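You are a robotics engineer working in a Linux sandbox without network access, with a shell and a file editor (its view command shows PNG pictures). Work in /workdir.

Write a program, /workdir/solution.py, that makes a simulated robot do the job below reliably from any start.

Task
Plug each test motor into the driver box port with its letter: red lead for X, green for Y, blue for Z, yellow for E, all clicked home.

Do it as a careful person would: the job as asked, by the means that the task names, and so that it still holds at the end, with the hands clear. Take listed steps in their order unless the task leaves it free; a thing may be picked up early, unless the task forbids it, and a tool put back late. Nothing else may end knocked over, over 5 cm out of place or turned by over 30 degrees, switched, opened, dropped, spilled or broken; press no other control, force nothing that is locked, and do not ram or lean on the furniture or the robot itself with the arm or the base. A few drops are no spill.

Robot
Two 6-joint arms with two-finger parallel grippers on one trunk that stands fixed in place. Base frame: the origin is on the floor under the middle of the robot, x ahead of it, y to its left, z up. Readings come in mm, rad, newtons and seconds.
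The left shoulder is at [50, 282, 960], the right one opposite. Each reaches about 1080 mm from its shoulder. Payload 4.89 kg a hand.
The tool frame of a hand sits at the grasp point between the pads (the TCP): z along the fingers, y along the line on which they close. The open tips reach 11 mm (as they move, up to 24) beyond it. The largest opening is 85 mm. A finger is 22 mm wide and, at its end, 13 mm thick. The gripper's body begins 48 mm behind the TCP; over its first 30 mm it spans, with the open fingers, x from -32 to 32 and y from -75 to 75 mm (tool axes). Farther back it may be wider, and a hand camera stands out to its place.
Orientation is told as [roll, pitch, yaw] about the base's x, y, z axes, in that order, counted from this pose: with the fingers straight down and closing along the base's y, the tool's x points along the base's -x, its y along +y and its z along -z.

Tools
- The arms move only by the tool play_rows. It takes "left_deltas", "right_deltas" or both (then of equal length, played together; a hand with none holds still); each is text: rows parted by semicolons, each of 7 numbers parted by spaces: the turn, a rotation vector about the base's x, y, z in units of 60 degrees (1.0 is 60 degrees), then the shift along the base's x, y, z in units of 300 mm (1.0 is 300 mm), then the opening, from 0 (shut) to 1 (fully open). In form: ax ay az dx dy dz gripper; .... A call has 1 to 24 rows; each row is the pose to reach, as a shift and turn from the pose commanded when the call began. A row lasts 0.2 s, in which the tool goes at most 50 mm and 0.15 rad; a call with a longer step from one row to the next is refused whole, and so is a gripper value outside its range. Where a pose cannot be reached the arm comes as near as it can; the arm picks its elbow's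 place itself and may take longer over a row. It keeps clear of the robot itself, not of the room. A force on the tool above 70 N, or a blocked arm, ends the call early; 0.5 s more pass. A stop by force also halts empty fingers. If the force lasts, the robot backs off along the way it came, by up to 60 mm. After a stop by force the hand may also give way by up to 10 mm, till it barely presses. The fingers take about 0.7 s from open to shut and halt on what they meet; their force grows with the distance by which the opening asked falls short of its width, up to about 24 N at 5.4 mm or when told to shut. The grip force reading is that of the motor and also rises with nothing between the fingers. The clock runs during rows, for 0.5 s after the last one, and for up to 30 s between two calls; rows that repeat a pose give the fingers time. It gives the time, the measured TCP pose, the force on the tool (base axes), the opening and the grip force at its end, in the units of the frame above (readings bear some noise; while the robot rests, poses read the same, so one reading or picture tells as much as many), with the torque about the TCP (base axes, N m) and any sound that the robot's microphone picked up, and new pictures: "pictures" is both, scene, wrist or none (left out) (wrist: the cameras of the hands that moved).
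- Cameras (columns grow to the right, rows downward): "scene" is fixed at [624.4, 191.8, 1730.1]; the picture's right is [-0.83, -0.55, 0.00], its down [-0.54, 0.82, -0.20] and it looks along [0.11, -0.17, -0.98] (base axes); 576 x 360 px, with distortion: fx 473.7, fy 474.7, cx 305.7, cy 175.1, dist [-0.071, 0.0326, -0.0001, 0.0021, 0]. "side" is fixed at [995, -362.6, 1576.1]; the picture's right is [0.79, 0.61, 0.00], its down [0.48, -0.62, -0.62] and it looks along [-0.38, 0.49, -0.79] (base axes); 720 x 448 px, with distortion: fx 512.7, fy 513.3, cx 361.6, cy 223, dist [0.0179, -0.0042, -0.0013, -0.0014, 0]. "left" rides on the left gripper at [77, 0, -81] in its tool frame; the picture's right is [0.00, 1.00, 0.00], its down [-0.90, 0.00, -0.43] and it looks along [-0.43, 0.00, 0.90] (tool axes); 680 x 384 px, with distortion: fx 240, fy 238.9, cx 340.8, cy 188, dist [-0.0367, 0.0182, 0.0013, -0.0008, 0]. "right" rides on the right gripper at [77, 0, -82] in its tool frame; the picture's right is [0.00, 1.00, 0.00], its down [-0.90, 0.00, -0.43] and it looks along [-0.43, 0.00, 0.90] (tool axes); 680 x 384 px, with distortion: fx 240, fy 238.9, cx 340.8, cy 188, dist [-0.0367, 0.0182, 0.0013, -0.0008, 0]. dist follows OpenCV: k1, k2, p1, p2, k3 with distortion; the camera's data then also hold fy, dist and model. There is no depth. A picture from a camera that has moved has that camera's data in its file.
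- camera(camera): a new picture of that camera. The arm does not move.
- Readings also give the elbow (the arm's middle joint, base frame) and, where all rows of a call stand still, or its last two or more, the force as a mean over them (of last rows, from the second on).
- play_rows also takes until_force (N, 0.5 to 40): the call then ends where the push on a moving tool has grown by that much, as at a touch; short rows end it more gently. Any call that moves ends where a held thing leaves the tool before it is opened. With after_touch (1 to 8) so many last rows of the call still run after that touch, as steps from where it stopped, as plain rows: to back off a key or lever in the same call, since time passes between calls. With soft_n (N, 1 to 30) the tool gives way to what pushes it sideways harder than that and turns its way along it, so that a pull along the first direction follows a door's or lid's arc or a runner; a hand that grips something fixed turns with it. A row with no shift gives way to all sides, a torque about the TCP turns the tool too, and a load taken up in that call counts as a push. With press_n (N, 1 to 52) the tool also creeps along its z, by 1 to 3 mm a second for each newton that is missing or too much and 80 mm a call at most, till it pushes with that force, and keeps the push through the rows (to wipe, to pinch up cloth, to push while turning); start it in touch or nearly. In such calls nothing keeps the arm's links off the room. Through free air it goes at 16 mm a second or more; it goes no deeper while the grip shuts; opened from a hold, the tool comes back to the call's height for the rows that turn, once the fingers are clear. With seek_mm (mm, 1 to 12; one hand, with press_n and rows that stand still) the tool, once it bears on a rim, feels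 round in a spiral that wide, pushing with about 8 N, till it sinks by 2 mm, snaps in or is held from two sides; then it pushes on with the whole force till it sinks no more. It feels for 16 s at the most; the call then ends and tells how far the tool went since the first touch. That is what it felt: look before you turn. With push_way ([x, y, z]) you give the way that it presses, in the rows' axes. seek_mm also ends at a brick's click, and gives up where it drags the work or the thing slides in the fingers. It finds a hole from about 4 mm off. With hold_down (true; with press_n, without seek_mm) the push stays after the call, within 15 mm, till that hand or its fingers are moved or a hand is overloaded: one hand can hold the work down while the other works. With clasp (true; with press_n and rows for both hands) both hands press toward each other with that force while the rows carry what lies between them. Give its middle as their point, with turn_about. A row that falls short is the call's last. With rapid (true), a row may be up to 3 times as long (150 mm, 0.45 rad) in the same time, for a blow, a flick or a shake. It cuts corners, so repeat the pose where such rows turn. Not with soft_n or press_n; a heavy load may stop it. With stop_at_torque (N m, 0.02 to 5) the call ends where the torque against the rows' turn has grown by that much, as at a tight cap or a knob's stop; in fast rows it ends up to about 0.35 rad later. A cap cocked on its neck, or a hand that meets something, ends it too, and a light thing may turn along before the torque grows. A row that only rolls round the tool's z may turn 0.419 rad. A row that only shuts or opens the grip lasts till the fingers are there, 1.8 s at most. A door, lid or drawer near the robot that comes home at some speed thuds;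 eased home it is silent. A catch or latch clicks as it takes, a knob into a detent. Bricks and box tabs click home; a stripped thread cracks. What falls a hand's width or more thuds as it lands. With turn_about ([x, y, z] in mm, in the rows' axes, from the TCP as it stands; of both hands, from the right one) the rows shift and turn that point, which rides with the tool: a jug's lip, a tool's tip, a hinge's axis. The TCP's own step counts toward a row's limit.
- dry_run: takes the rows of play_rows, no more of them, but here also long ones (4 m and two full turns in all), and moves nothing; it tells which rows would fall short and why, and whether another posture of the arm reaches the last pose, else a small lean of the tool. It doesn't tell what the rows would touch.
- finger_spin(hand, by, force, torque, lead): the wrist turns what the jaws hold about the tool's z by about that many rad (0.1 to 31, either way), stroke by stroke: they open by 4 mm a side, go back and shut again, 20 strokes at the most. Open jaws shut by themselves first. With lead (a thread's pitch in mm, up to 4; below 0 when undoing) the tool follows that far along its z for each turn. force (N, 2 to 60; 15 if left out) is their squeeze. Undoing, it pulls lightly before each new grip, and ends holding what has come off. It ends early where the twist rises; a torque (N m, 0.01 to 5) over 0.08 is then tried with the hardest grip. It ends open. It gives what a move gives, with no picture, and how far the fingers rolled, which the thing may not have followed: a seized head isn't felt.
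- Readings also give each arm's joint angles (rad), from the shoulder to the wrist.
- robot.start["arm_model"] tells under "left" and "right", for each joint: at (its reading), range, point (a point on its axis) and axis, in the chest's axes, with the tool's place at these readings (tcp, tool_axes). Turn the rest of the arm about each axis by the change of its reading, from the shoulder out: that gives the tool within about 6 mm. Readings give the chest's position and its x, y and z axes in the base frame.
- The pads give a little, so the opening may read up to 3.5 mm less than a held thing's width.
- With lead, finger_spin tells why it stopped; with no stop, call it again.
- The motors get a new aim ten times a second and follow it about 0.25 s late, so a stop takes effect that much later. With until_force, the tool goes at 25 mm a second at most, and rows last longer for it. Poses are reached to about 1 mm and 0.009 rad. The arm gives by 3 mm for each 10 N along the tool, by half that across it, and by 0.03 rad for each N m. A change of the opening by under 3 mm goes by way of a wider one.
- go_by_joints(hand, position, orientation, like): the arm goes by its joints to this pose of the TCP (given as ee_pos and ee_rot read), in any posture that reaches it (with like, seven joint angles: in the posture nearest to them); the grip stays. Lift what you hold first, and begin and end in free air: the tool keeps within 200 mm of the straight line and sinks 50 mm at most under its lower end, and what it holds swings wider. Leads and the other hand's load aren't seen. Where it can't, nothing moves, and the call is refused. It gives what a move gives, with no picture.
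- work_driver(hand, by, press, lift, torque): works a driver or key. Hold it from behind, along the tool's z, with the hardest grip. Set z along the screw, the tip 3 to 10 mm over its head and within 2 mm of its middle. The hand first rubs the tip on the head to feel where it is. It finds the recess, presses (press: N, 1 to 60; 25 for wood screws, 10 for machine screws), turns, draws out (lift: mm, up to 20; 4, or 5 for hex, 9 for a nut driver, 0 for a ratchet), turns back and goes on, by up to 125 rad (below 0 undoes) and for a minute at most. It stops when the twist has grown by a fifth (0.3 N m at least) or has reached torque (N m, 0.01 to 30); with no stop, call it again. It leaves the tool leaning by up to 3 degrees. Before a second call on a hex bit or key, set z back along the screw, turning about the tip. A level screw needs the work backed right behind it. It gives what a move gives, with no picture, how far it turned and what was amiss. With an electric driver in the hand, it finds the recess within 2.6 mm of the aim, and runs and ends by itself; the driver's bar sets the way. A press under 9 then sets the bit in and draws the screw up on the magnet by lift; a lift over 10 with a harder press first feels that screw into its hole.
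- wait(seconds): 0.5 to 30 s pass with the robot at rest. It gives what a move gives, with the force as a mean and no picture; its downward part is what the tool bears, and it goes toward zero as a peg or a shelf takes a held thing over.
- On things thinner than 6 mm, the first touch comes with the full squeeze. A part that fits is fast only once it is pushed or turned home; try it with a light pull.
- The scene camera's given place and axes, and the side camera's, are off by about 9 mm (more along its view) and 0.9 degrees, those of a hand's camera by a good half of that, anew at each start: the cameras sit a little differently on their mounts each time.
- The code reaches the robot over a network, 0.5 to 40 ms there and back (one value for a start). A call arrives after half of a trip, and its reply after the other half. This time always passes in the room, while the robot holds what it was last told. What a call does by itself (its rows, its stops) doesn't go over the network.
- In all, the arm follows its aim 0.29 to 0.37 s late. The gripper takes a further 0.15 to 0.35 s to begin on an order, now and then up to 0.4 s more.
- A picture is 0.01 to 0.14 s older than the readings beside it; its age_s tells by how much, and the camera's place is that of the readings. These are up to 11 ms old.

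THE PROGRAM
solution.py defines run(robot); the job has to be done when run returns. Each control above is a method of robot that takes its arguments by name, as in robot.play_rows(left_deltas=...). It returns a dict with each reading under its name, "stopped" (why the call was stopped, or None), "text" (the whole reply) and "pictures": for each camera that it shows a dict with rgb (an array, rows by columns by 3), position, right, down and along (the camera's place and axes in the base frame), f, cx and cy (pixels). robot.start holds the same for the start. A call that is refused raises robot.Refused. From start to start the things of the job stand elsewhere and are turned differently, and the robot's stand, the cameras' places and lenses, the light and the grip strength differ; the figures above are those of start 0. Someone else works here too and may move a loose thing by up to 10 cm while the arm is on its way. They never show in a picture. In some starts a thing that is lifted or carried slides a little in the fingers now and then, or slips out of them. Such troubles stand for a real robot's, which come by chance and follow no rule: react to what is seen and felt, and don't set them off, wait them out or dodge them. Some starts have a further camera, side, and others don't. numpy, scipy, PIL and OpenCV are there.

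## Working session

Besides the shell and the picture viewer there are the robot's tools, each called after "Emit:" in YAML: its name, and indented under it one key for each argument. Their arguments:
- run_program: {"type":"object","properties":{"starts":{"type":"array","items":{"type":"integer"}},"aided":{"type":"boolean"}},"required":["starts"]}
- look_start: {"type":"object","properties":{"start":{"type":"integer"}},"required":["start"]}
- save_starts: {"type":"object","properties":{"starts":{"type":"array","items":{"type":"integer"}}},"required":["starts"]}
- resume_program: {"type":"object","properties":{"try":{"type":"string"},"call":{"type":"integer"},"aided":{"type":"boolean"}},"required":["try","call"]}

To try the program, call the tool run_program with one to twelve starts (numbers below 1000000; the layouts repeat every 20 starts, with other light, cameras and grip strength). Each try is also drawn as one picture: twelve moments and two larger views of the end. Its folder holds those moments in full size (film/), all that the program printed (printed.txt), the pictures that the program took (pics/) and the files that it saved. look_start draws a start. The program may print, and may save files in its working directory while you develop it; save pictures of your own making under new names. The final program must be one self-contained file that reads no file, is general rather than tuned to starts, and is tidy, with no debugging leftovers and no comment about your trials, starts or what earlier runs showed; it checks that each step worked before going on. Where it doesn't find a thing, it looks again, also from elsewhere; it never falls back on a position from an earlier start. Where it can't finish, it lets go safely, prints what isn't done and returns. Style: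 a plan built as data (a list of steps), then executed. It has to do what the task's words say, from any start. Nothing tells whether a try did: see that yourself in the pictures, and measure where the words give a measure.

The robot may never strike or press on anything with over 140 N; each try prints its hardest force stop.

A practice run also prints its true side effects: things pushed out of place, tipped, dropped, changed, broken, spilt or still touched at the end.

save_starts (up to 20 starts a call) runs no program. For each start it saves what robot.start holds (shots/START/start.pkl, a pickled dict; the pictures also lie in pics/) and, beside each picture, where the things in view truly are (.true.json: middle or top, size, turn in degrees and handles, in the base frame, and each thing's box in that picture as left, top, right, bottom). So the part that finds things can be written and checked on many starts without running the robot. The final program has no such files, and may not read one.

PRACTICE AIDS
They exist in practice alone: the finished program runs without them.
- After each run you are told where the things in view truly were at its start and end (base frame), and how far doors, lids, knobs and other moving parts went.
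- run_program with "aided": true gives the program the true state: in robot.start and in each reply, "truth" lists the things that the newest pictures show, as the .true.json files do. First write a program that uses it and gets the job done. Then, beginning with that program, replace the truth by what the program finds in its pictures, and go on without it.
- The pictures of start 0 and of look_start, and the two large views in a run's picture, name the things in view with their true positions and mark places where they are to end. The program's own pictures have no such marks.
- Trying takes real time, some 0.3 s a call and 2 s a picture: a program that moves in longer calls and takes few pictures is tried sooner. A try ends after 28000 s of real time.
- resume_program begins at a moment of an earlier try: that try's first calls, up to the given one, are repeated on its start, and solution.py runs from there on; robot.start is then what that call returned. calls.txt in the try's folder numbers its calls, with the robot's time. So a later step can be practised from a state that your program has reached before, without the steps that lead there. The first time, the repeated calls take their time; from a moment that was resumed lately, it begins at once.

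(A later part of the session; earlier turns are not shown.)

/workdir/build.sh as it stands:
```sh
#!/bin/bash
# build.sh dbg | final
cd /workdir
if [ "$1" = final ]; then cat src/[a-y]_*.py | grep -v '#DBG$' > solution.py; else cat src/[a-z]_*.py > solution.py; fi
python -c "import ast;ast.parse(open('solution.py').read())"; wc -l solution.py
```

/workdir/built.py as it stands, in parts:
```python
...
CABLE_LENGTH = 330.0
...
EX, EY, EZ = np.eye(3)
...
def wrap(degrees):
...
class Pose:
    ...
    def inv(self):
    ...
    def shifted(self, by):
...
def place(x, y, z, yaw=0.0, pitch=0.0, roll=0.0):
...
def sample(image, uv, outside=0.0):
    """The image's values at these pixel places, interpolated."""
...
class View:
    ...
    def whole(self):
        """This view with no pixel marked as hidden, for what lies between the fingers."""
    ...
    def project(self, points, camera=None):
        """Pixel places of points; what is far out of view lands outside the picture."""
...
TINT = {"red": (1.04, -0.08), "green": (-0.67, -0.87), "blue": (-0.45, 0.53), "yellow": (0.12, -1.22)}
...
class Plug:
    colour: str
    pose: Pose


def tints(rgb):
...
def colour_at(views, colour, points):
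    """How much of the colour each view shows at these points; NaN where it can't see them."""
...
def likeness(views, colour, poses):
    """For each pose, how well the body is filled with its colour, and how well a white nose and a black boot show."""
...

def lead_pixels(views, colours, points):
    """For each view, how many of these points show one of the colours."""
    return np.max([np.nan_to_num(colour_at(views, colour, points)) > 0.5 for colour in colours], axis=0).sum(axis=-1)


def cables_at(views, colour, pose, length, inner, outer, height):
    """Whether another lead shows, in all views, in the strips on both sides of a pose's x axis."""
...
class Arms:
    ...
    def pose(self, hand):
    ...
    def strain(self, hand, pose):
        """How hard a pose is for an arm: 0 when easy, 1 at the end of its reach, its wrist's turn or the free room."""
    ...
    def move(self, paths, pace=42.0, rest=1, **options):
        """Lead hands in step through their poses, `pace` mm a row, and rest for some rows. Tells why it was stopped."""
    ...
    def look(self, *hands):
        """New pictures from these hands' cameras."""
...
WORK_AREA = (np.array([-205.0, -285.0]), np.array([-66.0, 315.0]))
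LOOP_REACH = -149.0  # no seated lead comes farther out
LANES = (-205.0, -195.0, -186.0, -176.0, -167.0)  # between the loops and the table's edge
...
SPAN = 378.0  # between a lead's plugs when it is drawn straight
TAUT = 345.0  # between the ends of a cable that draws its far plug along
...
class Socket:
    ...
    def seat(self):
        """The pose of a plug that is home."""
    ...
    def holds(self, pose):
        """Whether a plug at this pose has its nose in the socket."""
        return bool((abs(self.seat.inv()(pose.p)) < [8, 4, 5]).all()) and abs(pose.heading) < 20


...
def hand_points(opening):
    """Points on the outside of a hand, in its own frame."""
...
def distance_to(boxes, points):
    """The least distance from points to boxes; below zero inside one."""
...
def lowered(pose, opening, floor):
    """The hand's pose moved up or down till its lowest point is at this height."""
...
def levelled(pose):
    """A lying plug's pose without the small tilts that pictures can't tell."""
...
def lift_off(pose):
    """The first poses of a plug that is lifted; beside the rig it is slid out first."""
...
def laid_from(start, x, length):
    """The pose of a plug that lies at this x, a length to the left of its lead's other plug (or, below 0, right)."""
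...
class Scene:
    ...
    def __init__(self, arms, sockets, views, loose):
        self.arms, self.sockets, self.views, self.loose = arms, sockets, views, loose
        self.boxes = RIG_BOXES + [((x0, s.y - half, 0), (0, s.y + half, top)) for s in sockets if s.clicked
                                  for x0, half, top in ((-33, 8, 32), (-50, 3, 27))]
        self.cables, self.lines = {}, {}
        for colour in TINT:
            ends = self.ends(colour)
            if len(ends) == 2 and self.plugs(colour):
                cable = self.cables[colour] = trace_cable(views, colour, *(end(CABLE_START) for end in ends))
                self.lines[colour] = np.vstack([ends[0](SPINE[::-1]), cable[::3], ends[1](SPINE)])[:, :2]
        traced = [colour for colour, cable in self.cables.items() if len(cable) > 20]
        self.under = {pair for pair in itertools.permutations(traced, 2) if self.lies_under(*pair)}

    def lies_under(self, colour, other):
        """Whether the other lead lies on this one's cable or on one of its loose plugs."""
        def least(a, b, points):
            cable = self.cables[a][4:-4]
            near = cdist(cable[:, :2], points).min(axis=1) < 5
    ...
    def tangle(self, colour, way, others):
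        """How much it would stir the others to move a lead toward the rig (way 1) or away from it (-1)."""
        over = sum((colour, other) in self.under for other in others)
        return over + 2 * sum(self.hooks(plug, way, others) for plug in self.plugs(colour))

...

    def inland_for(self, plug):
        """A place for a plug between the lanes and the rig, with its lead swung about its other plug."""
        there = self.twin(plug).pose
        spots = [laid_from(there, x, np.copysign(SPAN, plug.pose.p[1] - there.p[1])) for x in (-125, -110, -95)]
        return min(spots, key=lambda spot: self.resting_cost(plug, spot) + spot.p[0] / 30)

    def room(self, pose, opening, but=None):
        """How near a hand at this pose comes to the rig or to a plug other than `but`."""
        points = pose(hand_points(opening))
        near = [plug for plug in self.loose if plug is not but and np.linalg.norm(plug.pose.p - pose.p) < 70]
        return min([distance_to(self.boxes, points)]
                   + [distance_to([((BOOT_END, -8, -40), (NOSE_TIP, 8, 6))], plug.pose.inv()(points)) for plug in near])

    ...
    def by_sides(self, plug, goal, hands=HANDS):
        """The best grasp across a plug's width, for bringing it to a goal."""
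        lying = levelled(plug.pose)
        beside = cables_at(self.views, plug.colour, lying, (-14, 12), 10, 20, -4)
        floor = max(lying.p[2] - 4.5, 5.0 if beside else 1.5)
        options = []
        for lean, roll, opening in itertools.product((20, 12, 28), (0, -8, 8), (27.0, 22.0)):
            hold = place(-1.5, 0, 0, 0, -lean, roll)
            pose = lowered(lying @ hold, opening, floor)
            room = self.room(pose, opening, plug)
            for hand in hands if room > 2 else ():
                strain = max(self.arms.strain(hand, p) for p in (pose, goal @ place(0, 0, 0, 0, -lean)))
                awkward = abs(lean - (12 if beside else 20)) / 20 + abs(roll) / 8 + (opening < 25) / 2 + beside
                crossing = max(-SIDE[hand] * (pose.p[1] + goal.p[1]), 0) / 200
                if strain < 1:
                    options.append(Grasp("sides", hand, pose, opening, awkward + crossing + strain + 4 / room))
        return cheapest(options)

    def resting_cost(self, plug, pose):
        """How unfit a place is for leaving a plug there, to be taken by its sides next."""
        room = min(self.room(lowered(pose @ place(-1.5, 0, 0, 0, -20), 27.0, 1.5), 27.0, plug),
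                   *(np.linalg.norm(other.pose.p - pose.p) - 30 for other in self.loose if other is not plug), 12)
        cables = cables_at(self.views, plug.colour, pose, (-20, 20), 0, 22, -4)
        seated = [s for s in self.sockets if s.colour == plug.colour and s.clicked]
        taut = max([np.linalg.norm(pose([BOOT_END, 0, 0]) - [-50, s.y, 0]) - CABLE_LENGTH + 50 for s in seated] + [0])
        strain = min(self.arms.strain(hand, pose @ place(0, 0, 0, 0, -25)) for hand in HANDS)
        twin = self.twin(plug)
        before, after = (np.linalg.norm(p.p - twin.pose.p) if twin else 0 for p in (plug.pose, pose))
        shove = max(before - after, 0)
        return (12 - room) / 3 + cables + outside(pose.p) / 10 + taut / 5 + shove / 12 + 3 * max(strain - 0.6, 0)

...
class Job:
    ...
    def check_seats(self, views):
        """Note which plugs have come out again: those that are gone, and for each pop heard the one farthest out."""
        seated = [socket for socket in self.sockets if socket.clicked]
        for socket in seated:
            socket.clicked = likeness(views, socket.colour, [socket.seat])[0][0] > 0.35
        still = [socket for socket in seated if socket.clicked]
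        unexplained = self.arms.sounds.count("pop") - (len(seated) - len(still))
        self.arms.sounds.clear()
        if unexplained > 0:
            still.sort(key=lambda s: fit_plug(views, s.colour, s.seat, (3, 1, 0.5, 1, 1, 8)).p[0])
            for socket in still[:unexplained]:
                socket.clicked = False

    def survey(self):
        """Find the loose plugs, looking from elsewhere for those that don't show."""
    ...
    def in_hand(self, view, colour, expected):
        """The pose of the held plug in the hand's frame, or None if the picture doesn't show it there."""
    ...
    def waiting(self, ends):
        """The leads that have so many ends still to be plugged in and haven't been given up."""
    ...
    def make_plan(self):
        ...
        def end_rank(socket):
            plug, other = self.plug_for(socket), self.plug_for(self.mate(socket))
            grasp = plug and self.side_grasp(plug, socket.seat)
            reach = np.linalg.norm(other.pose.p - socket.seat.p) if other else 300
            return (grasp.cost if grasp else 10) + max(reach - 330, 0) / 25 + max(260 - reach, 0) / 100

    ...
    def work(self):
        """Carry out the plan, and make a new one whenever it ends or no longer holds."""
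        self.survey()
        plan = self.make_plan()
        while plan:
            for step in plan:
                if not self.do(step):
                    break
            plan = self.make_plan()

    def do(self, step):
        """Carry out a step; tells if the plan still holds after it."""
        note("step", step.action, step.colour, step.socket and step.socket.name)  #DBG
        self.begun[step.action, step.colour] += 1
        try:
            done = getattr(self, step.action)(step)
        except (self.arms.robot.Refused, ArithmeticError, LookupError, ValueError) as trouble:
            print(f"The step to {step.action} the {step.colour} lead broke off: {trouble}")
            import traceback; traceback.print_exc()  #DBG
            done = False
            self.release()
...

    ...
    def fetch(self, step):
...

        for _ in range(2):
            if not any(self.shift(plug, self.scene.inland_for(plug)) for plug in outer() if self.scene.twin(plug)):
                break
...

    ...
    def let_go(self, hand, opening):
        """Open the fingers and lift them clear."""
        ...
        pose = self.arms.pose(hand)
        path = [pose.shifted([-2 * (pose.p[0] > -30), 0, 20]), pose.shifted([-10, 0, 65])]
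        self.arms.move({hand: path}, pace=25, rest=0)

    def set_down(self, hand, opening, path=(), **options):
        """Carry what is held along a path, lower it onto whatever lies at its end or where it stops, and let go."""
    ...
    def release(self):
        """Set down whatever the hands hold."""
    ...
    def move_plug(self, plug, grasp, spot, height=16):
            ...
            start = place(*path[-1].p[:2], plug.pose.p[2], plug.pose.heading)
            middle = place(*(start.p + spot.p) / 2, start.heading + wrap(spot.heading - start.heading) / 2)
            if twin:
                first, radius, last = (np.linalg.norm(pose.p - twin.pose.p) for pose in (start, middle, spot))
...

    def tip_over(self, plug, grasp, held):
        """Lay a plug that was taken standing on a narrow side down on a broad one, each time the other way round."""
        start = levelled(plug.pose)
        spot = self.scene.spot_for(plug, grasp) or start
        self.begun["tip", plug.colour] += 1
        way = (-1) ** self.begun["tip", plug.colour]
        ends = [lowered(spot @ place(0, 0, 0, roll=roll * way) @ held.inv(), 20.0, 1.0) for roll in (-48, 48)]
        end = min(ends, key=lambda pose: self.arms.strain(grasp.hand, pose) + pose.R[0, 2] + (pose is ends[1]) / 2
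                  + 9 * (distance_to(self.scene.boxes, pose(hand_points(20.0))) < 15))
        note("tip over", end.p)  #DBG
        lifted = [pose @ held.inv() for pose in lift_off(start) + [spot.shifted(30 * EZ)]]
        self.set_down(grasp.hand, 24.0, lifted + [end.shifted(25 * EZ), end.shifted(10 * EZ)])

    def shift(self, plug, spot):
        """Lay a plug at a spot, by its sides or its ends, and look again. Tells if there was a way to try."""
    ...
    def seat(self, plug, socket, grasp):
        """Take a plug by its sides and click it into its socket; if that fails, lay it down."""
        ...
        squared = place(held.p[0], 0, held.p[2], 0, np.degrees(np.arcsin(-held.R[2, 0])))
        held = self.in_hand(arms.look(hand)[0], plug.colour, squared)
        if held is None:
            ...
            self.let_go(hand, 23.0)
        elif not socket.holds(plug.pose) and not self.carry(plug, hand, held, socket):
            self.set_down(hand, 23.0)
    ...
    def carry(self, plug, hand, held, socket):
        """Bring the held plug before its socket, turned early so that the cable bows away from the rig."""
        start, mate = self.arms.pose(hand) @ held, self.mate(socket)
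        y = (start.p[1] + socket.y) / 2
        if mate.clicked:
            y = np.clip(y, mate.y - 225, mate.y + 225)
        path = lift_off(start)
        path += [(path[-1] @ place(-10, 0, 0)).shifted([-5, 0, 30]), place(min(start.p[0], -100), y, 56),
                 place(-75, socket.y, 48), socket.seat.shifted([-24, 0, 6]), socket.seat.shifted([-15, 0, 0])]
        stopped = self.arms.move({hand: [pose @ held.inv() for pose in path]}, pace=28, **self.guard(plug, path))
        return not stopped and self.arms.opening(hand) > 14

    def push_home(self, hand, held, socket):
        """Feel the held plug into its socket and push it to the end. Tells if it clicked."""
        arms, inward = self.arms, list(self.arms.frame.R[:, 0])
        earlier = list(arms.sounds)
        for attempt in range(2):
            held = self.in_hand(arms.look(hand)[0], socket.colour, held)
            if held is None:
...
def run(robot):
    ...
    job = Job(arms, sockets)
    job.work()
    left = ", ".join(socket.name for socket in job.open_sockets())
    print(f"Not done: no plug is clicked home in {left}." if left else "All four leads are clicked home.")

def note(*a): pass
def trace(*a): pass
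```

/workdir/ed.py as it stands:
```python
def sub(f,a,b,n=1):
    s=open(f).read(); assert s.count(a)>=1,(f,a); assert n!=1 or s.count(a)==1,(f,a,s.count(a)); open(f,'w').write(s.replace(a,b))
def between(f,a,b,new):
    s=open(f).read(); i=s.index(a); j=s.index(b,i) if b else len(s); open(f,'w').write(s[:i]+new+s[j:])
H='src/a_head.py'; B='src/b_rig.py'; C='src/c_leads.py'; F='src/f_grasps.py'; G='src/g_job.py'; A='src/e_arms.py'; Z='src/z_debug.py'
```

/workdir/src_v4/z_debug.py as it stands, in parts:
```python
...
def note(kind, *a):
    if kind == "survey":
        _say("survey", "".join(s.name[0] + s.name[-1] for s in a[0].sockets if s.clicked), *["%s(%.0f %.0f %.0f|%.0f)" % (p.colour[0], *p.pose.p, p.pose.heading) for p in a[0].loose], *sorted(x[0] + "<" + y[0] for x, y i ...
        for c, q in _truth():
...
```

View /workdir/v/a.png

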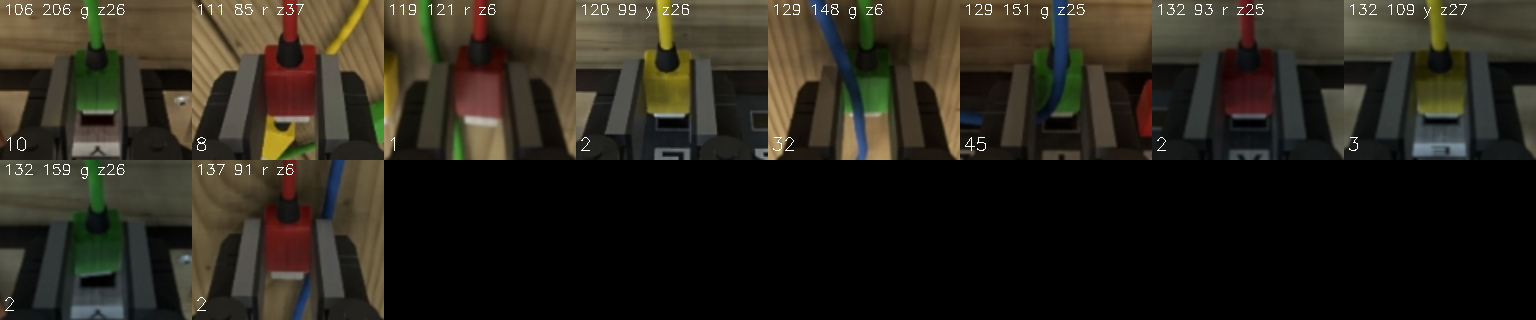

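```bash
cd /workdir && cat > p1.py <<'EOF'
from ed import *
sub(F,"return bool((abs(self.seat.inv()(pose.p)) < [8, 4, 5]).all()) and abs(pose.heading) < 20",
      "return bool((abs(self.seat.inv()(pose.p)) < [8, 4, 5]).all() and abs(pose.heading) < 20)")
# shove / tow
sub(G,"max(reach - 330, 0) / 25 + max(260 - reach, 0) / 100","max(reach - TAUT, 0) / 80 + max(290 - reach, 0) / 12")
between(G,'''        """Bring the held plug before its socket''','''        stopped = self.arms.move({hand: [pose @ held.inv()''','''        """Bring the held plug before its socket, turned early so that the cable bows away from the rig.

        A lead that lies too far aside is first drawn along its lane, or its other plug would be towed into the loops.
        """
        start, mate, twin = self.arms.pose(hand) @ held, self.mate(socket), self.scene.twin(plug)
        path = lift_off(start)
        path.append((path[-1] @ place(-10, 0, 0)).shifted([-5, 0, 30]))
        if twin and twin.pose.p[0] < LOOP_REACH and np.linalg.norm(twin.pose.p - socket.seat.p) > TAUT + 15:
            way = np.copysign(1, socket.y - mate.y)
            y = np.clip(socket.y + way * 85, WORK_AREA[0][1], WORK_AREA[1][1])
            path.append(place(min(start.p[0], LANES[-1]), y, 45, way * 90))
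        y = (path[-1].p[1] + socket.y) / 2
        if mate.clicked:
            y = np.clip(y, mate.y - 225, mate.y + 225)
        path += [place(min(start.p[0], -100), y, 56), place(-75, socket.y, 48), socket.seat.shifted([-24, 0, 6]),
                 socket.seat.shifted([-15, 0, 0])]
''')
# cables on plugs
between(C,'def lead_pixels(',None,'''def cables_at(views, colour, pose, length, inner, outer, height, least=3):
    """The other leads that show, in all views, in the strips on both sides of a pose's x axis."""
    strips = np.mgrid[length[0]:length[1] + 1:2.0, inner:outer + 1:1.5, height:height + 1].reshape(3, -1).T
    points = pose(np.vstack([strips, strips * [1, -1, 1]]))
    seeing = [view for view in views if sample(view.open, view.project(points)).mean() > 0.6]
    return [other for other in TINT if seeing and other != colour
            and (np.nan_to_num(colour_at(seeing, other, points)) > 0.5).sum(axis=1).min() >= least]
''')
sub(F,"beside = cables_at(self.views, plug.colour, lying, (-14, 12), 10, 20, -4)","beside = bool(cables_at(self.views, plug.colour, lying, (-14, 12), 10, 20, -4))")
sub(F,"cables = cables_at(self.views, plug.colour, pose, (-20, 20), 0, 22, -4)","cables = len(cables_at(self.views, plug.colour, pose, (-20, 20), 0, 22, -4))")
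sub(F,'''        self.under = {pair for pair in itertools.permutations(traced, 2) if self.lies_under(*pair)}
''','''        self.under = {pair for pair in itertools.permutations(traced, 2) if self.lies_under(*pair)}
        self.on_plugs = Counter()
        for plug, (width, weight) in itertools.product(loose, ((4, 2.1), (7, 0.9))):
            for other in cables_at(views, plug.colour, levelled(plug.pose), (-11, 9), 0, width, 8):
                self.on_plugs[plug.colour, other] += weight
''')
sub(F,"over = sum((colour, other) in self.under for other in others)","over = sum(((colour, other) in self.under) + self.on_plugs[colour, other] for other in others)")
between(G,'''        held = self.in_hand(arms.look(hand)[0], plug.colour, squared)''','''        elif not socket.holds(plug.pose) and not self.carry''','''        view = arms.look(hand)[0]
        held = self.in_hand(view, plug.colour, squared)
        plug.caught = held and cables_at([view.whole()], plug.colour, view.pose @ held, (-12, 8), 0, 7, 8, least=8)
        if held is None or plug.caught:
            self.tried.append(("sides", plug.pose.p))
            self.let_go(hand, 23.0)
''')
sub(C,'''    colour: str
    pose: Pose
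''','''    colour: str
    pose: Pose
    caught: list = None  # the other leads whose cables the fingers took along with it
''')
sub(G,'''            self.survey()
            if socket.clicked:
                break
        return socket.clicked''','''            self.survey()
            if socket.clicked or (grasp and set(plug.caught or ()) & set(self.waiting(2))):
                break
        return socket.clicked''')
# seats
sub(G,"socket.clicked = likeness(views, socket.colour, [socket.seat])[0][0] > 0.35","socket.clicked = any(likeness([view], socket.colour, [socket.seat])[0][0] > 0.35 for view in views)")
# wrist's turn
sub(G,'''            middle = place(*(start.p + spot.p) / 2, start.heading + wrap(spot.heading - start.heading) / 2)
''','''            heading = self.arms.pose(grasp.hand).heading
            swing = np.clip(heading + wrap(spot.heading - start.heading), -135, 135) - heading
            spot, middle = place(*spot.p, start.heading + swing), place(*(start.p + spot.p) / 2, start.heading + swing / 2)
''')
# tip over
between(G,'    def tip_over(','    def shift(','''    def tip_over(self, plug, grasp, held):
        """Lay a plug that was taken standing on a narrow side on a broad one, with the twist drawn out of its cable."""
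        hand, start = grasp.hand, levelled(plug.pose)
        spot = self.scene.swung(plug, (-185, -160, -135)) if len(self.scene.ends(plug.colour)) == 2 else start
        ends = [lowered(spot @ place(0, 0, 0, roll=roll) @ held.inv(), 20.0, 2.0) for roll in (-48, 48)]
        end = min(ends, key=lambda pose: self.arms.strain(hand, pose) + pose.R[0, 2]
                  + 9 * (distance_to(self.scene.boxes, pose(hand_points(20.0))) < 15))
        note("tip over", end.p)  #DBG
        lifted = [pose @ held.inv() for pose in lift_off(start) + [start.shifted(50 * EZ), spot.shifted(50 * EZ)]]
        self.set_down(hand, 26.0, lifted + [end.shifted(25 * EZ), end.shifted(10 * EZ)], until_force=5)

''')
between(F,'    def inland_for(','    def room(','''    def swung(self, plug, xs):
        """The best place for a plug at one of these x, with its lead drawn out and swung about its other plug."""
        there = next(end for end in self.ends(plug.colour) if end is not plug.pose)
        length = np.copysign(SPAN if self.twin(plug) else CABLE_LENGTH, plug.pose.p[1] - there.p[1])
        return min((laid_from(there, x, length) for x in xs), key=lambda spot: self.resting_cost(plug, spot) + spot.p[0] / 30)

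''')
sub(G,"self.shift(plug, self.scene.inland_for(plug))","self.shift(plug, self.scene.swung(plug, INLAND))")
sub(F,"BRINK = ","INLAND = (-125.0, -110.0, -95.0)  # between the lanes and the rig\nBRINK = ")
sub(G,'''        path = [pose.shifted([-2 * (pose.p[0] > -30), 0, 20]), pose.shifted([-10, 0, 65])]
''','''        out = pose.shifted([-2 * (pose.p[0] > -30), 0, 20]) if pose.R[2, 2] > 0.8 else pose @ place(0, 0, 25)
        path = [out, out.shifted([-8, 0, 45])]
''')
sub(G,"except (self.arms.robot.Refused, ArithmeticError, LookupError, ValueError) as trouble:","except Exception as trouble:")
sub(G,'''    job.work()
''','''    try:
        job.work()
    except Exception as trouble:
        print(f"The work broke off: {trouble}")
        import traceback; traceback.print_exc()  #DBG
        job.release()
''')
sub(Z,'''*sorted(x[0] + "<" + y[0] for x, y in a[0].under),''','''*sorted(x[0] + "<" + y[0] for x, y in a[0].under), *["%s_%s%.0f" % (x[0], y[0], w) for (x, y), w in a[0].on_plugs.items() if w],''')
EOF
python p1.py && ./build.sh dbg && cat t18.py | head -30; grep -n "lead_pixels" src/*.py; awk 'length>120' src/[a-y]*.py
```

```text
1656 solution.py
from top import *
seen=set()
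st=pickle.load(open('shots/0/start.pkl','rb'))
for d in sorted(glob.glob('runs/0*_start*'))[::-1]:
    k=int(d.split('start')[-1])%20
    if k in seen or int(d[5:8]) in(14,16,17) or int(d[5:8])<8: continue
    try: n,V,r=surveys(d)[0]
    except Exception: continue
    if n>8: continue
    seen.add(k); rec,rig,m=load(d); a=arms_of(r,rig,m); a.robot.start=st
    S=[Socket(nm+' '+l,LEAD_OF[l],y) for nm,ls,ys in(('port','XYZE',PORT_Y),('motor','YEXZ',MOTOR_Y)) for l,y in zip(ls,ys)]
    j=Job(a,S); t=time.time(); j.scene=Scene(a,S,V,[p for c in TINT for p in find_plugs(V,c,[])]); j.restack(); t1=time.time(); plan=j.make_plan()
    print(k,len(j.scene.loose),*sorted(x[0]+'<'+y[0] for x,y in j.scene.under),[c[0] for c in j.stack],*[s.action[:2]+'-'+s.colour[0] for s in plan],'| stuck',[(p.colour[0],*p.pose.p[:2].round()) for p in j.scene.loose if not j.side_grasp(p,p.pose) and (j.scene.covered(p) or not j.scene.by_ends(p))],round(t1-t,1))
        return min((laid_from(there, x, length) for x in xs), key=lambda spot: self.resting_cost(plug, spot) + spot.p[0] / 30)
            spot, middle = place(*spot.p, start.heading + swing), place(*(start.p + spot.p) / 2, start.heading + swing / 2)
```

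```bash
cd /workdir && cat > p1.py <<'EOF'
from ed import *
sub(F,'''        return min((laid_from(there, x, length) for x in xs), key=lambda spot: self.resting_cost(plug, spot) + spot.p[0] / 30)
''','''        spots = [laid_from(there, x, length) for x in xs]
        return min(spots, key=lambda spot: self.resting_cost(plug, spot) + spot.p[0] / 30)
''')
sub(G,'''            spot, middle = place(*spot.p, start.heading + swing), place(*(start.p + spot.p) / 2, start.heading + swing / 2)
''','''            spot = place(*spot.p, start.heading + swing)
            middle = place(*(start.p + spot.p) / 2, start.heading + swing / 2)
''')
EOF
python p1.py && ./build.sh dbg && timeout 500 python t18.py | cut -c1-200
```

```text
1658 solution.py
17 7 g<b r<g ['b'] fe-r pa-g pa-r | stuck [] 3.6
18 8 r<y ['g'] pa-b pa-y | stuck [] 2.8
16 8 b<r g<b r<y y<g [] sa-g | stuck [] 2.6
14 8 b<r r<b y<r ['g'] pa-b pa-r | stuck [] 2.8
12 8 b<g g<b [] pa-b pa-g pa-y | stuck [] 2.7
11 8 g<b y<r ['g'] pa-b pa-r | stuck [('r', np.float64(-7.0), np.float64(-126.0))] 2.5
10 8 r<y ['g'] pa-b pa-y | stuck [] 2.6
9 8 g<b [] pa-b pa-g pa-y | stuck [] 2.5
4 8 [] pa-g pa-b pa-r | stuck [] 2.6
3 8 [] pa-g pa-b pa-r | stuck [] 2.6
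1 8 b<g [] pa-b pa-g pa-r | stuck [] 2.6
0 8 b<y ['g'] pa-r pa-y | stuck [('y', np.float64(-7.0), np.float64(205.0))] 2.5
19 8 b<r y<r ['g'] pa-r pa-b | stuck [] 2.7
15 8 b<r g<y [] pa-r pa-b pa-y | stuck [] 2.7
13 8 ['g'] pa-b pa-r | stuck [] 2.5
8 8 g<r g<y r<y [] pa-b pa-y pa-r | stuck [] 2.5
6 8 y<b ['g'] pa-b pa-y | stuck [] 2.5
5 8 ['g', 'b'] pa-r | stuck [] 2.4
2 8 ['g'] pa-b pa-y | stuck [] 2.4
7 8 ['b', 'g'] pa-r | stuck [] 2.6
```

Emit:
run_program:
  starts: [140,143,147,148,149,150,151,154,155,156,157,159]
  aided: true

```text
start 140: the program ran to its end; ended at 599 s after 249 calls; force stops 0; side effects: none; picture: runs/020_start140/film.png
truly, at the start (base frame, mm): red motor lead middle [776.0, 141.0, 742.0]; red plug middle [826.0, 324.0, 746.0], turned -15.0 degrees; red plug middle [725.0, -42.0, 746.0], turned 165.0 degrees; green motor lead middle [702.0, 27.0, 742.0]; green plug middle [710.0, 217.0, 746.0], turned -2.0 degrees; green plug middle [694.0, -162.0, 746.0], turned 178.0 degrees; blue motor lead middle [863.0, 135.0, 742.0]; blue plug middle [865.0, 321.0, 746.0], turned -12.0 degrees; blue plug middle [875.0, -52.0, 746.0], turned 177.0 degrees; yellow motor lead middle [864.0, 91.0, 744.0]; yellow plug middle [881.0, 279.0, 746.0], turned -1.0 degrees; yellow plug middle [856.0, -96.0, 746.0], turned -178.0 degrees; flank rib middle [737.0, -303.0, 778.0], turned -90.0 degrees
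truly, at the end (base frame, mm): red motor lead middle [800.0, 5.0, 754.0]; red plug middle [880.0, 126.0, 767.0], turned -89.0 degrees; red plug middle [880.0, -80.0, 766.0], turned -90.0 degrees; green motor lead middle [789.0, 193.0, 756.0]; green plug middle [879.0, 294.0, 767.0], turned -89.0 degrees; green plug middle [880.0, 88.0, 767.0], turned -90.0 degrees; blue motor lead middle [790.0, -49.0, 753.0]; blue plug middle [880.0, 50.0, 766.0], turned -90.0 degrees; blue plug middle [880.0, -155.0, 766.0], turned -90.0 degrees; yellow motor lead middle [790.0, 115.0, 754.0]; yellow plug middle [880.0, 220.0, 766.0], turned -90.0 degrees; yellow plug middle [880.0, 13.0, 767.0], turned -90.0 degrees; flank rib middle [737.0, -303.0, 778.0], turned -90.0 degrees; chest rib middle [849.0, -303.0, 781.0], turned -90.0 degrees; neck frill middle [905.0, -307.0, 780.0], turned -90.0 degrees; loin rib middle [737.0, -395.0, 773.0], turned -90.0 degrees
All four leads are clicked home.

start 143: the program ran to its end; ended at 568 s after 210 calls; force stops 0; side effects: none; picture: runs/020_start143/film.png
truly, at the start (base frame, mm): red motor lead middle [757.0, 95.0, 742.0]; red plug middle [770.0, 284.0, 746.0], turned -4.0 degrees; red plug middle [744.0, -95.0, 746.0], turned 176.0 degrees; green motor lead middle [689.0, -33.0, 742.0]; green plug middle [677.0, 156.0, 746.0], turned 4.0 degrees; green plug middle [701.0, -223.0, 746.0], turned -176.0 degrees; blue motor lead middle [748.0, 213.0, 742.0]; blue plug middle [784.0, 400.0, 746.0], turned -11.0 degrees; blue plug middle [711.0, 27.0, 746.0], turned 169.0 degrees; yellow motor lead middle [792.0, -17.0, 742.0]; yellow plug middle [788.0, 173.0, 746.0], turned 1.0 degrees; yellow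 plug middle [796.0, -207.0, 746.0], turned -179.0 degrees; flank rib middle [687.0, -303.0, 778.0], turned -90.0 degrees; loin rib middle [687.0, -395.0, 773.0], turned -90.0 degrees; chest rib middle [799.0, -303.0, 781.0], turned -90.0 degrees; dinosaur spine middle [743.0, -425.0, 772.0], turned -90.0 degrees
truly, at the end (base frame, mm): red motor lead middle [740.0, 21.0, 754.0]; red plug middle [830.0, 127.0, 766.0], turned -90.0 degrees; red plug middle [829.0, -80.0, 767.0], turned -91.0 degrees; green motor lead middle [740.0, 189.0, 755.0]; green plug middle [830.0, 295.0, 766.0], turned -90.0 degrees; green plug middle [830.0, 89.0, 767.0], turned -90.0 degrees; blue motor lead middle [739.0, -54.0, 756.0]; blue plug middle [830.0, 51.0, 766.0], turned -90.0 degrees; blue plug middle [830.0, -155.0, 767.0], turned -90.0 degrees; yellow motor lead middle [741.0, 111.0, 753.0]; yellow plug middle [830.0, 219.0, 766.0], turned -89.0 degrees; yellow plug middle [829.0, 13.0, 767.0], turned -91.0 degrees; flank rib middle [687.0, -303.0, 778.0], turned -90.0 degrees; chest rib middle [799.0, -303.0, 781.0], turned -90.0 degrees; neck frill middle [855.0, -307.0, 780.0], turned -90.0 degrees; loin rib middle [687.0, -395.0, 773.0], turned -90.0 degrees
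All four leads are clicked home.

start 147: the program ran to its end; ended at 1401 s after 537 calls; force stops 0; side effects: none; picture: runs/020_start147/film.png
truly, at the start (base frame, mm): red motor lead middle [788.0, 253.0, 742.0]; red plug middle [823.0, 440.0, 746.0], turned -11.0 degrees; red plug middle [768.0, 64.0, 746.0], turned 179.0 degrees; green motor lead middle [747.0, 16.0, 742.0]; green plug middle [719.0, 204.0, 746.0], turned 6.0 degrees; green plug middle [777.0, -172.0, 746.0], turned -171.0 degrees; blue motor lead middle [705.0, 194.0, 742.0]; blue plug middle [681.0, 382.0, 746.0], turned 7.0 degrees; blue plug middle [729.0, 5.0, 746.0], turned -173.0 degrees; yellow motor lead middle [797.0, 1.0, 744.0]; yellow plug middle [764.0, 186.0, 746.0], turned 10.0 degrees; yellow plug middle [853.0, -174.0, 749.0], turned -169.0 degrees; flank rib middle [687.0, -253.0, 778.0], turned -90.0 degrees; loin rib middle [687.0, -345.0, 773.0], turned -90.0 degrees; chest rib middle [799.0, -253.0, 781.0], turned -90.0 degrees; dinosaur spine middle [743.0, -375.0, 772.0], turned -90.0 degrees
truly, at the end (base frame, mm): red motor lead middle [740.0, 76.0, 753.0]; red plug middle [830.0, 177.0, 767.0], turned -91.0 degrees; red plug middle [830.0, -30.0, 766.0], turned -90.0 degrees; green motor lead middle [741.0, 233.0, 754.0]; green plug middle [830.0, 345.0, 766.0], turned -90.0 degrees; green plug middle [830.0, 139.0, 767.0], turned -90.0 degrees; blue motor lead middle [739.0, 3.0, 754.0]; blue plug middle [830.0, 101.0, 767.0], turned -90.0 degrees; blue plug middle [830.0, -105.0, 766.0], turned -92.0 degrees; yellow motor lead middle [709.0, -94.0, 743.0]; yellow plug middle [569.0, -71.0, 670.0], turned -86.0 degrees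; yellow plug middle [843.0, -175.0, 751.0], turned 172.0 degrees; flank rib middle [687.0, -253.0, 778.0], turned -90.0 degrees; chest rib middle [799.0, -253.0, 781.0], turned -90.0 degrees; neck frill middle [855.0, -257.0, 780.0], turned -90.0 degrees; loin rib middle [687.0, -345.0, 773.0], turned -90.0 degrees
Not done: no plug is clicked home in port E, motor E.

start 148: the program ran to its end; ended at 846 s after 352 calls; force stops 0; side effects: none; picture: runs/020_start148/film.png
truly, at the start (base frame, mm): red motor lead middle [862.0, 178.0, 743.0]; red plug middle [875.0, 361.0, 746.0], turned 11.0 degrees; red plug middle [765.0, 28.0, 750.0], turned 130.0 degrees; green motor lead middle [782.0, 128.0, 742.0]; green plug middle [784.0, 318.0, 746.0], turned -1.0 degrees; green plug middle [779.0, -62.0, 746.0], turned 179.0 degrees; blue motor lead middle [728.0, -4.0, 742.0]; blue plug middle [764.0, 183.0, 746.0], turned -11.0 degrees; blue plug middle [693.0, -190.0, 746.0], turned 169.0 degrees; yellow motor lead middle [832.0, 2.0, 744.0]; yellow plug middle [792.0, 180.0, 750.0], turned 27.0 degrees; yellow plug middle [808.0, -184.0, 746.0], turned 164.0 degrees; flank rib middle [737.0, -303.0, 778.0], turned -90.0 degrees; loin rib middle [737.0, -395.0, 773.0], turned -90.0 degrees; chest rib middle [849.0, -303.0, 781.0], turned -90.0 degrees; dinosaur spine middle [793.0, -425.0, 772.0], turned -90.0 degrees
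truly, at the end (base frame, mm): red motor lead middle [790.0, 29.0, 754.0]; red plug middle [879.0, 127.0, 766.0], turned -90.0 degrees; red plug middle [880.0, -80.0, 766.0], turned -90.0 degrees; green motor lead middle [791.0, 188.0, 753.0]; green plug middle [880.0, 295.0, 766.0], turned -90.0 degrees; green plug middle [880.0, 89.0, 767.0], turned -90.0 degrees; blue motor lead middle [716.0, -177.0, 739.0]; blue plug middle [623.0, -195.0, 618.0], turned 69.0 degrees; blue plug middle [880.0, -155.0, 767.0], turned -90.0 degrees; yellow motor lead middle [791.0, 110.0, 755.0]; yellow plug middle [879.0, 219.0, 767.0], turned -89.0 degrees; yellow plug middle [880.0, 13.0, 766.0], turned -90.0 degrees; flank rib middle [737.0, -303.0, 778.0], turned -90.0 degrees; chest rib middle [849.0, -303.0, 781.0], turned -90.0 degrees; neck frill middle [905.0, -307.0, 780.0], turned -90.0 degrees; loin rib middle [737.0, -395.0, 773.0], turned -90.0 degrees
Not done: no plug is clicked home in port Z.

start 149: the program ran to its end; ended at 550 s after 215 calls; force stops 0; side effects: none; picture: runs/020_start149/film.png
truly, at the start (base frame, mm): red motor lead middle [850.0, 197.0, 742.0]; red plug middle [832.0, 387.0, 746.0], turned 8.0 degrees; red plug middle [864.0, 8.0, 746.0], turned -175.0 degrees; green motor lead middle [771.0, 118.0, 742.0]; green plug middle [821.0, 301.0, 746.0], turned -17.0 degrees; green plug middle [718.0, -64.0, 746.0], turned 164.0 degrees; blue motor lead middle [782.0, -36.0, 744.0]; blue plug middle [745.0, 150.0, 746.0], turned 12.0 degrees; blue plug middle [812.0, -223.0, 746.0], turned -171.0 degrees; yellow motor lead middle [834.0, 31.0, 742.0]; yellow plug middle [830.0, 221.0, 746.0], turned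 1.0 degrees; yellow plug middle [837.0, -159.0, 746.0], turned -179.0 degrees; flank rib middle [737.0, -303.0, 778.0], turned -90.0 degrees; loin rib middle [737.0, -395.0, 773.0], turned -90.0 degrees; chest rib middle [849.0, -303.0, 781.0], turned -90.0 degrees; dinosaur spine middle [793.0, -425.0, 772.0], turned -90.0 degrees
truly, at the end (base frame, mm): red motor lead middle [791.0, 28.0, 752.0]; red plug middle [880.0, 127.0, 766.0], turned -90.0 degrees; red plug middle [880.0, -80.0, 766.0], turned -90.0 degrees; green motor lead middle [790.0, 190.0, 755.0]; green plug middle [880.0, 295.0, 767.0], turned -90.0 degrees; green plug middle [880.0, 88.0, 766.0], turned -90.0 degrees; blue motor lead middle [789.0, -55.0, 754.0]; blue plug middle [880.0, 50.0, 767.0], turned -90.0 degrees; blue plug middle [880.0, -155.0, 766.0], turned -90.0 degrees; yellow motor lead middle [790.0, 113.0, 753.0]; yellow plug middle [880.0, 219.0, 766.0], turned -90.0 degrees; yellow plug middle [880.0, 13.0, 766.0], turned -90.0 degrees; flank rib middle [737.0, -303.0, 778.0], turned -90.0 degrees; chest rib middle [849.0, -303.0, 781.0], turned -90.0 degrees; neck frill middle [905.0, -307.0, 780.0], turned -90.0 degrees; loin rib middle [737.0, -395.0, 773.0], turned -90.0 degrees
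All four leads are clicked home.

start 150: the program ran to its end; ended at 526 s after 204 calls; force stops 0; side effects: none; picture: runs/020_start150/film.png
truly, at the start (base frame, mm): red motor lead middle [792.0, -2.0, 742.0]; red plug middle [747.0, 178.0, 746.0], turned 4.0 degrees; red plug middle [830.0, -182.0, 746.0], turned 179.0 degrees; green motor lead middle [665.0, -17.0, 742.0]; green plug middle [644.0, 172.0, 746.0], turned 6.0 degrees; green plug middle [687.0, -206.0, 746.0], turned -174.0 degrees; blue motor lead middle [727.0, 157.0, 742.0]; blue plug middle [741.0, 346.0, 746.0], turned -4.0 degrees; blue plug middle [712.0, -33.0, 746.0], turned 176.0 degrees; yellow motor lead middle [801.0, -21.0, 744.0]; yellow plug middle [804.0, 168.0, 746.0], turned 1.0 degrees; yellow plug middle [792.0, -211.0, 746.0], turned 178.0 degrees; flank rib middle [687.0, -303.0, 778.0], turned -90.0 degrees; chest rib middle [799.0, -303.0, 781.0], turned -90.0 degrees; loin rib middle [687.0, -395.0, 773.0], turned -90.0 degrees; neck frill middle [855.0, -307.0, 780.0], turned -90.0 degrees
truly, at the end (base frame, mm): red motor lead middle [741.0, 28.0, 753.0]; red plug middle [830.0, 127.0, 766.0], turned -90.0 degrees; red plug middle [830.0, -80.0, 766.0], turned -90.0 degrees; green motor lead middle [740.0, 192.0, 754.0]; green plug middle [830.0, 295.0, 766.0], turned -90.0 degrees; green plug middle [830.0, 89.0, 767.0], turned -90.0 degrees; blue motor lead middle [740.0, -50.0, 754.0]; blue plug middle [830.0, 51.0, 767.0], turned -90.0 degrees; blue plug middle [830.0, -155.0, 766.0], turned -90.0 degrees; yellow motor lead middle [740.0, 112.0, 754.0]; yellow plug middle [830.0, 220.0, 766.0], turned -90.0 degrees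; yellow plug middle [830.0, 13.0, 767.0], turned -90.0 degrees; flank rib middle [687.0, -303.0, 778.0], turned -90.0 degrees; chest rib middle [799.0, -303.0, 781.0], turned -90.0 degrees; neck frill middle [855.0, -307.0, 780.0], turned -90.0 degrees; loin rib middle [687.0, -395.0, 773.0], turned -90.0 degrees
All four leads are clicked home.

start 151: the program ran to its end; ended at 472 s after 198 calls; force stops 0; side effects: none; picture: runs/020_start151/film.png
truly, at the start (base frame, mm): red motor lead middle [835.0, 122.0, 744.0]; red plug middle [778.0, 302.0, 746.0], turned 14.0 degrees; red plug middle [881.0, -60.0, 746.0], turned -172.0 degrees; green motor lead middle [715.0, 74.0, 742.0]; green plug middle [725.0, 264.0, 746.0], turned -6.0 degrees; green plug middle [720.0, -115.0, 746.0], turned -177.0 degrees; blue motor lead middle [726.0, 145.0, 744.0]; blue plug middle [701.0, 331.0, 746.0], turned 3.0 degrees; blue plug middle [741.0, -42.0, 746.0], turned 175.0 degrees; yellow motor lead middle [847.0, 139.0, 742.0]; yellow plug middle [837.0, 325.0, 746.0], turned 10.0 degrees; yellow plug middle [838.0, -50.0, 746.0], turned -178.0 degrees; flank rib middle [737.0, -303.0, 778.0], turned -90.0 degrees; loin rib middle [737.0, -395.0, 773.0], turned -90.0 degrees
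truly, at the end (base frame, mm): red motor lead middle [790.0, 26.0, 754.0]; red plug middle [880.0, 127.0, 767.0], turned -90.0 degrees; red plug middle [880.0, -80.0, 766.0], turned -90.0 degrees; green motor lead middle [790.0, 192.0, 757.0]; green plug middle [880.0, 295.0, 767.0], turned -90.0 degrees; green plug middle [879.0, 88.0, 767.0], turned -90.0 degrees; blue motor lead middle [789.0, -55.0, 756.0]; blue plug middle [880.0, 51.0, 767.0], turned -90.0 degrees; blue plug middle [879.0, -155.0, 767.0], turned -90.0 degrees; yellow motor lead middle [791.0, 112.0, 753.0]; yellow plug middle [880.0, 220.0, 767.0], turned -90.0 degrees; yellow plug middle [880.0, 13.0, 767.0], turned -90.0 degrees; flank rib middle [737.0, -303.0, 778.0], turned -90.0 degrees; chest rib middle [849.0, -303.0, 781.0], turned -90.0 degrees; neck frill middle [905.0, -307.0, 780.0], turned -90.0 degrees; loin rib middle [737.0, -395.0, 773.0], turned -90.0 degrees
All four leads are clicked home.

start 154: the program ran to its end; ended at 481 s after 186 calls; force stops 0; side effects: none; picture: runs/020_start154/film.png
truly, at the start (base frame, mm): red motor lead middle [727.0, 74.0, 744.0]; red plug middle [737.0, 255.0, 746.0], turned -21.0 degrees; red plug middle [755.0, -110.0, 746.0], turned -175.0 degrees; green motor lead middle [662.0, 95.0, 742.0]; green plug middle [672.0, 285.0, 746.0], turned -3.0 degrees; green plug middle [652.0, -94.0, 746.0], turned 177.0 degrees; blue motor lead middle [718.0, 214.0, 743.0]; blue plug middle [769.0, 397.0, 746.0], turned -16.0 degrees; blue plug middle [665.0, 33.0, 746.0], turned 162.0 degrees; yellow motor lead middle [755.0, 121.0, 742.0]; yellow plug middle [793.0, 305.0, 746.0], turned -9.0 degrees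; yellow plug middle [712.0, -63.0, 746.0], turned 170.0 degrees; flank rib middle [687.0, -253.0, 778.0], turned -90.0 degrees; loin rib middle [687.0, -345.0, 773.0], turned -90.0 degrees; chest rib middle [799.0, -253.0, 781.0], turned -90.0 degrees; dinosaur spine middle [743.0, -375.0, 772.0], turned -90.0 degrees
truly, at the end (base frame, mm): red motor lead middle [752.0, 58.0, 755.0]; red plug middle [830.0, 177.0, 766.0], turned -90.0 degrees; red plug middle [829.0, -31.0, 767.0], turned -88.0 degrees; green motor lead middle [740.0, 241.0, 756.0]; green plug middle [830.0, 345.0, 767.0], turned -90.0 degrees; green plug middle [830.0, 139.0, 766.0], turned -90.0 degrees; blue motor lead middle [740.0, -1.0, 754.0]; blue plug middle [830.0, 101.0, 767.0], turned -91.0 degrees; blue plug middle [830.0, -106.0, 767.0], turned -90.0 degrees; yellow motor lead middle [741.0, 162.0, 752.0]; yellow plug middle [830.0, 269.0, 766.0], turned -90.0 degrees; yellow plug middle [830.0, 63.0, 766.0], turned -90.0 degrees; flank rib middle [687.0, -253.0, 778.0], turned -90.0 degrees; chest rib middle [799.0, -253.0, 781.0], turned -90.0 degrees; neck frill middle [855.0, -257.0, 780.0], turned -90.0 degrees; loin rib middle [687.0, -345.0, 773.0], turned -90.0 degrees
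All four leads are clicked home.

start 155: the program ran to its end; ended at 646 s after 262 calls; force stops 0; side effects: none; picture: runs/020_start155/film.png
truly, at the start (base frame, mm): red motor lead middle [784.0, 155.0, 743.0]; red plug middle [781.0, 345.0, 746.0], turned 0.0 degrees; red plug middle [779.0, -34.0, 746.0], turned 176.0 degrees; green motor lead middle [840.0, -36.0, 742.0]; green plug middle [880.0, 149.0, 746.0], turned -7.0 degrees; green plug middle [803.0, -222.0, 746.0], turned 169.0 degrees; blue motor lead middle [784.0, 23.0, 742.0]; blue plug middle [761.0, 212.0, 746.0], turned 9.0 degrees; blue plug middle [799.0, -167.0, 746.0], turned -176.0 degrees; yellow motor lead middle [854.0, 26.0, 744.0]; yellow plug middle [856.0, 216.0, 746.0], turned -10.0 degrees; yellow plug middle [861.0, -164.0, 746.0], turned 177.0 degrees; flank rib middle [737.0, -303.0, 778.0], turned -90.0 degrees; loin rib middle [737.0, -395.0, 773.0], turned -90.0 degrees; chest rib middle [849.0, -303.0, 781.0], turned -90.0 degrees; dinosaur spine middle [793.0, -425.0, 772.0], turned -90.0 degrees
truly, at the end (base frame, mm): red motor lead middle [789.0, 23.0, 757.0]; red plug middle [880.0, 126.0, 767.0], turned -90.0 degrees; red plug middle [880.0, -80.0, 767.0], turned -90.0 degrees; green motor lead middle [791.0, 190.0, 754.0]; green plug middle [880.0, 295.0, 767.0], turned -90.0 degrees; green plug middle [880.0, 88.0, 767.0], turned -90.0 degrees; blue motor lead middle [790.0, -50.0, 754.0]; blue plug middle [880.0, 50.0, 767.0], turned -90.0 degrees; blue plug middle [879.0, -155.0, 767.0], turned -90.0 degrees; yellow motor lead middle [790.0, 119.0, 753.0]; yellow plug middle [880.0, 219.0, 767.0], turned -90.0 degrees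; yellow plug middle [880.0, 13.0, 766.0], turned -90.0 degrees; flank rib middle [737.0, -303.0, 778.0], turned -90.0 degrees; chest rib middle [849.0, -303.0, 781.0], turned -90.0 degrees; neck frill middle [905.0, -307.0, 780.0], turned -90.0 degrees; loin rib middle [737.0, -395.0, 773.0], turned -90.0 degrees
All four leads are clicked home.

start 156: the program ran to its end; ended at 837 s after 343 calls; force stops 0; side effects: none; picture: runs/020_start156/film.png
truly, at the start (base frame, mm): red motor lead middle [825.0, 232.0, 744.0]; red plug middle [754.0, 406.0, 746.0], turned 18.0 degrees; red plug middle [879.0, 53.0, 746.0], turned -172.0 degrees; green motor lead middle [794.0, 3.0, 743.0]; green plug middle [674.0, 122.0, 746.0], turned 71.0 degrees; green plug middle [818.0, -175.0, 746.0], turned 172.0 degrees; blue motor lead middle [811.0, 40.0, 744.0]; blue plug middle [876.0, 218.0, 746.0], turned -19.0 degrees; blue plug middle [763.0, -143.0, 746.0], turned 169.0 degrees; yellow motor lead middle [804.0, 113.0, 745.0]; yellow plug middle [864.0, 291.0, 747.0], turned -10.0 degrees; yellow plug middle [730.0, -60.0, 746.0], turned 161.0 degrees; flank rib middle [737.0, -253.0, 778.0], turned -90.0 degrees; loin rib middle [737.0, -345.0, 773.0], turned -90.0 degrees; chest rib middle [849.0, -253.0, 781.0], turned -90.0 degrees; dinosaur spine middle [793.0, -375.0, 772.0], turned -90.0 degrees
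truly, at the end (base frame, mm): red motor lead middle [791.0, 82.0, 753.0]; red plug middle [880.0, 177.0, 767.0], turned -91.0 degrees; red plug middle [880.0, -30.0, 766.0], turned -91.0 degrees; green motor lead middle [793.0, 247.0, 756.0]; green plug middle [880.0, 345.0, 767.0], turned -90.0 degrees; green plug middle [880.0, 139.0, 767.0], turned -90.0 degrees; blue motor lead middle [799.0, 24.0, 753.0]; blue plug middle [880.0, 101.0, 766.0], turned -91.0 degrees; blue plug middle [879.0, -104.0, 766.0], turned -96.0 degrees; yellow motor lead middle [790.0, 160.0, 753.0]; yellow plug middle [879.0, 269.0, 766.0], turned -89.0 degrees; yellow plug middle [880.0, 63.0, 766.0], turned -90.0 degrees; flank rib middle [737.0, -253.0, 778.0], turned -90.0 degrees; chest rib middle [849.0, -253.0, 781.0], turned -90.0 degrees; neck frill middle [905.0, -257.0, 780.0], turned -90.0 degrees; loin rib middle [737.0, -345.0, 773.0], turned -90.0 degrees
All four leads are clicked home.

start 157: the program ran to its end; ended at 509 s after 213 calls; force stops 0; side effects: none; picture: runs/020_start157/film.png
truly, at the start (base frame, mm): red motor lead middle [777.0, 213.0, 744.0]; red plug middle [802.0, 401.0, 746.0], turned -4.0 degrees; red plug middle [731.0, 29.0, 746.0], turned 164.0 degrees; green motor lead middle [688.0, 81.0, 742.0]; green plug middle [640.0, 265.0, 746.0], turned 7.0 degrees; green plug middle [745.0, -101.0, 746.0], turned -168.0 degrees; blue motor lead middle [703.0, 218.0, 744.0]; blue plug middle [744.0, 404.0, 746.0], turned -10.0 degrees; blue plug middle [650.0, 36.0, 746.0], turned 161.0 degrees; yellow motor lead middle [766.0, 140.0, 743.0]; yellow plug middle [728.0, 326.0, 750.0], turned 5.0 degrees;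 yellow plug middle [807.0, -46.0, 746.0], turned -176.0 degrees; flank rib middle [687.0, -253.0, 778.0], turned -90.0 degrees; loin rib middle [687.0, -345.0, 773.0], turned -90.0 degrees; chest rib middle [799.0, -253.0, 781.0], turned -90.0 degrees; dinosaur spine middle [743.0, -375.0, 772.0], turned -90.0 degrees
truly, at the end (base frame, mm): red motor lead middle [740.0, 77.0, 754.0]; red plug middle [830.0, 177.0, 766.0], turned -90.0 degrees; red plug middle [830.0, -30.0, 766.0], turned -90.0 degrees; green motor lead middle [740.0, 243.0, 754.0]; green plug middle [830.0, 345.0, 766.0], turned -90.0 degrees; green plug middle [830.0, 139.0, 767.0], turned -90.0 degrees; blue motor lead middle [711.0, 364.0, 744.0]; blue plug middle [699.0, 551.0, 746.0], turned 9.0 degrees; blue plug middle [653.0, 195.0, 746.0], turned 138.0 degrees; yellow motor lead middle [741.0, 161.0, 753.0]; yellow plug middle [830.0, 270.0, 766.0], turned -90.0 degrees; yellow plug middle [830.0, 63.0, 767.0], turned -90.0 degrees; flank rib middle [687.0, -253.0, 778.0], turned -90.0 degrees; chest rib middle [799.0, -253.0, 781.0], turned -90.0 degrees; neck frill middle [855.0, -257.0, 780.0], turned -90.0 degrees; loin rib middle [687.0, -345.0, 773.0], turned -90.0 degrees
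Not done: no plug is clicked home in port Z, motor Z.

start 159: the program ran to its end; ended at 591 s after 232 calls; force stops 0; side effects: none; picture: runs/020_start159/film.png
truly, at the start (base frame, mm): red motor lead middle [780.0, 209.0, 748.0]; red plug middle [809.0, 396.0, 746.0], turned -6.0 degrees; red plug middle [727.0, 30.0, 746.0], turned 156.0 degrees; green motor lead middle [662.0, 25.0, 742.0]; green plug middle [653.0, 215.0, 746.0], turned 3.0 degrees; green plug middle [671.0, -165.0, 746.0], turned -177.0 degrees; blue motor lead middle [758.0, 146.0, 742.0]; blue plug middle [765.0, 333.0, 746.0], turned -10.0 degrees; blue plug middle [752.0, -41.0, 746.0], turned 169.0 degrees; yellow motor lead middle [810.0, 29.0, 742.0]; yellow plug middle [791.0, 218.0, 746.0], turned 5.0 degrees; yellow plug middle [829.0, -160.0, 746.0], turned -174.0 degrees; flank rib middle [687.0, -253.0, 778.0], turned -90.0 degrees; loin rib middle [687.0, -345.0, 773.0], turned -90.0 degrees; chest rib middle [799.0, -253.0, 781.0], turned -90.0 degrees; dinosaur spine middle [743.0, -375.0, 772.0], turned -90.0 degrees
truly, at the end (base frame, mm): red motor lead middle [739.0, 70.0, 757.0]; red plug middle [830.0, 177.0, 767.0], turned -90.0 degrees; red plug middle [830.0, -30.0, 766.0], turned -92.0 degrees; green motor lead middle [740.0, 241.0, 755.0]; green plug middle [830.0, 345.0, 767.0], turned -90.0 degrees; green plug middle [830.0, 139.0, 767.0], turned -90.0 degrees; blue motor lead middle [739.0, 1.0, 755.0]; blue plug middle [828.0, 101.0, 768.0], turned -91.0 degrees; blue plug middle [830.0, -105.0, 766.0], turned -90.0 degrees; yellow motor lead middle [741.0, 161.0, 754.0]; yellow plug middle [830.0, 269.0, 767.0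], turned -89.0 degrees; yellow plug middle [830.0, 63.0, 767.0], turned -90.0 degrees; flank rib middle [687.0, -253.0, 778.0], turned -90.0 degrees; chest rib middle [799.0, -253.0, 781.0], turned -90.0 degrees; neck frill middle [855.0, -257.0, 780.0], turned -90.0 degrees; loin rib middle [687.0, -345.0, 773.0], turned -90.0 degrees
All four leads are clicked home.
```

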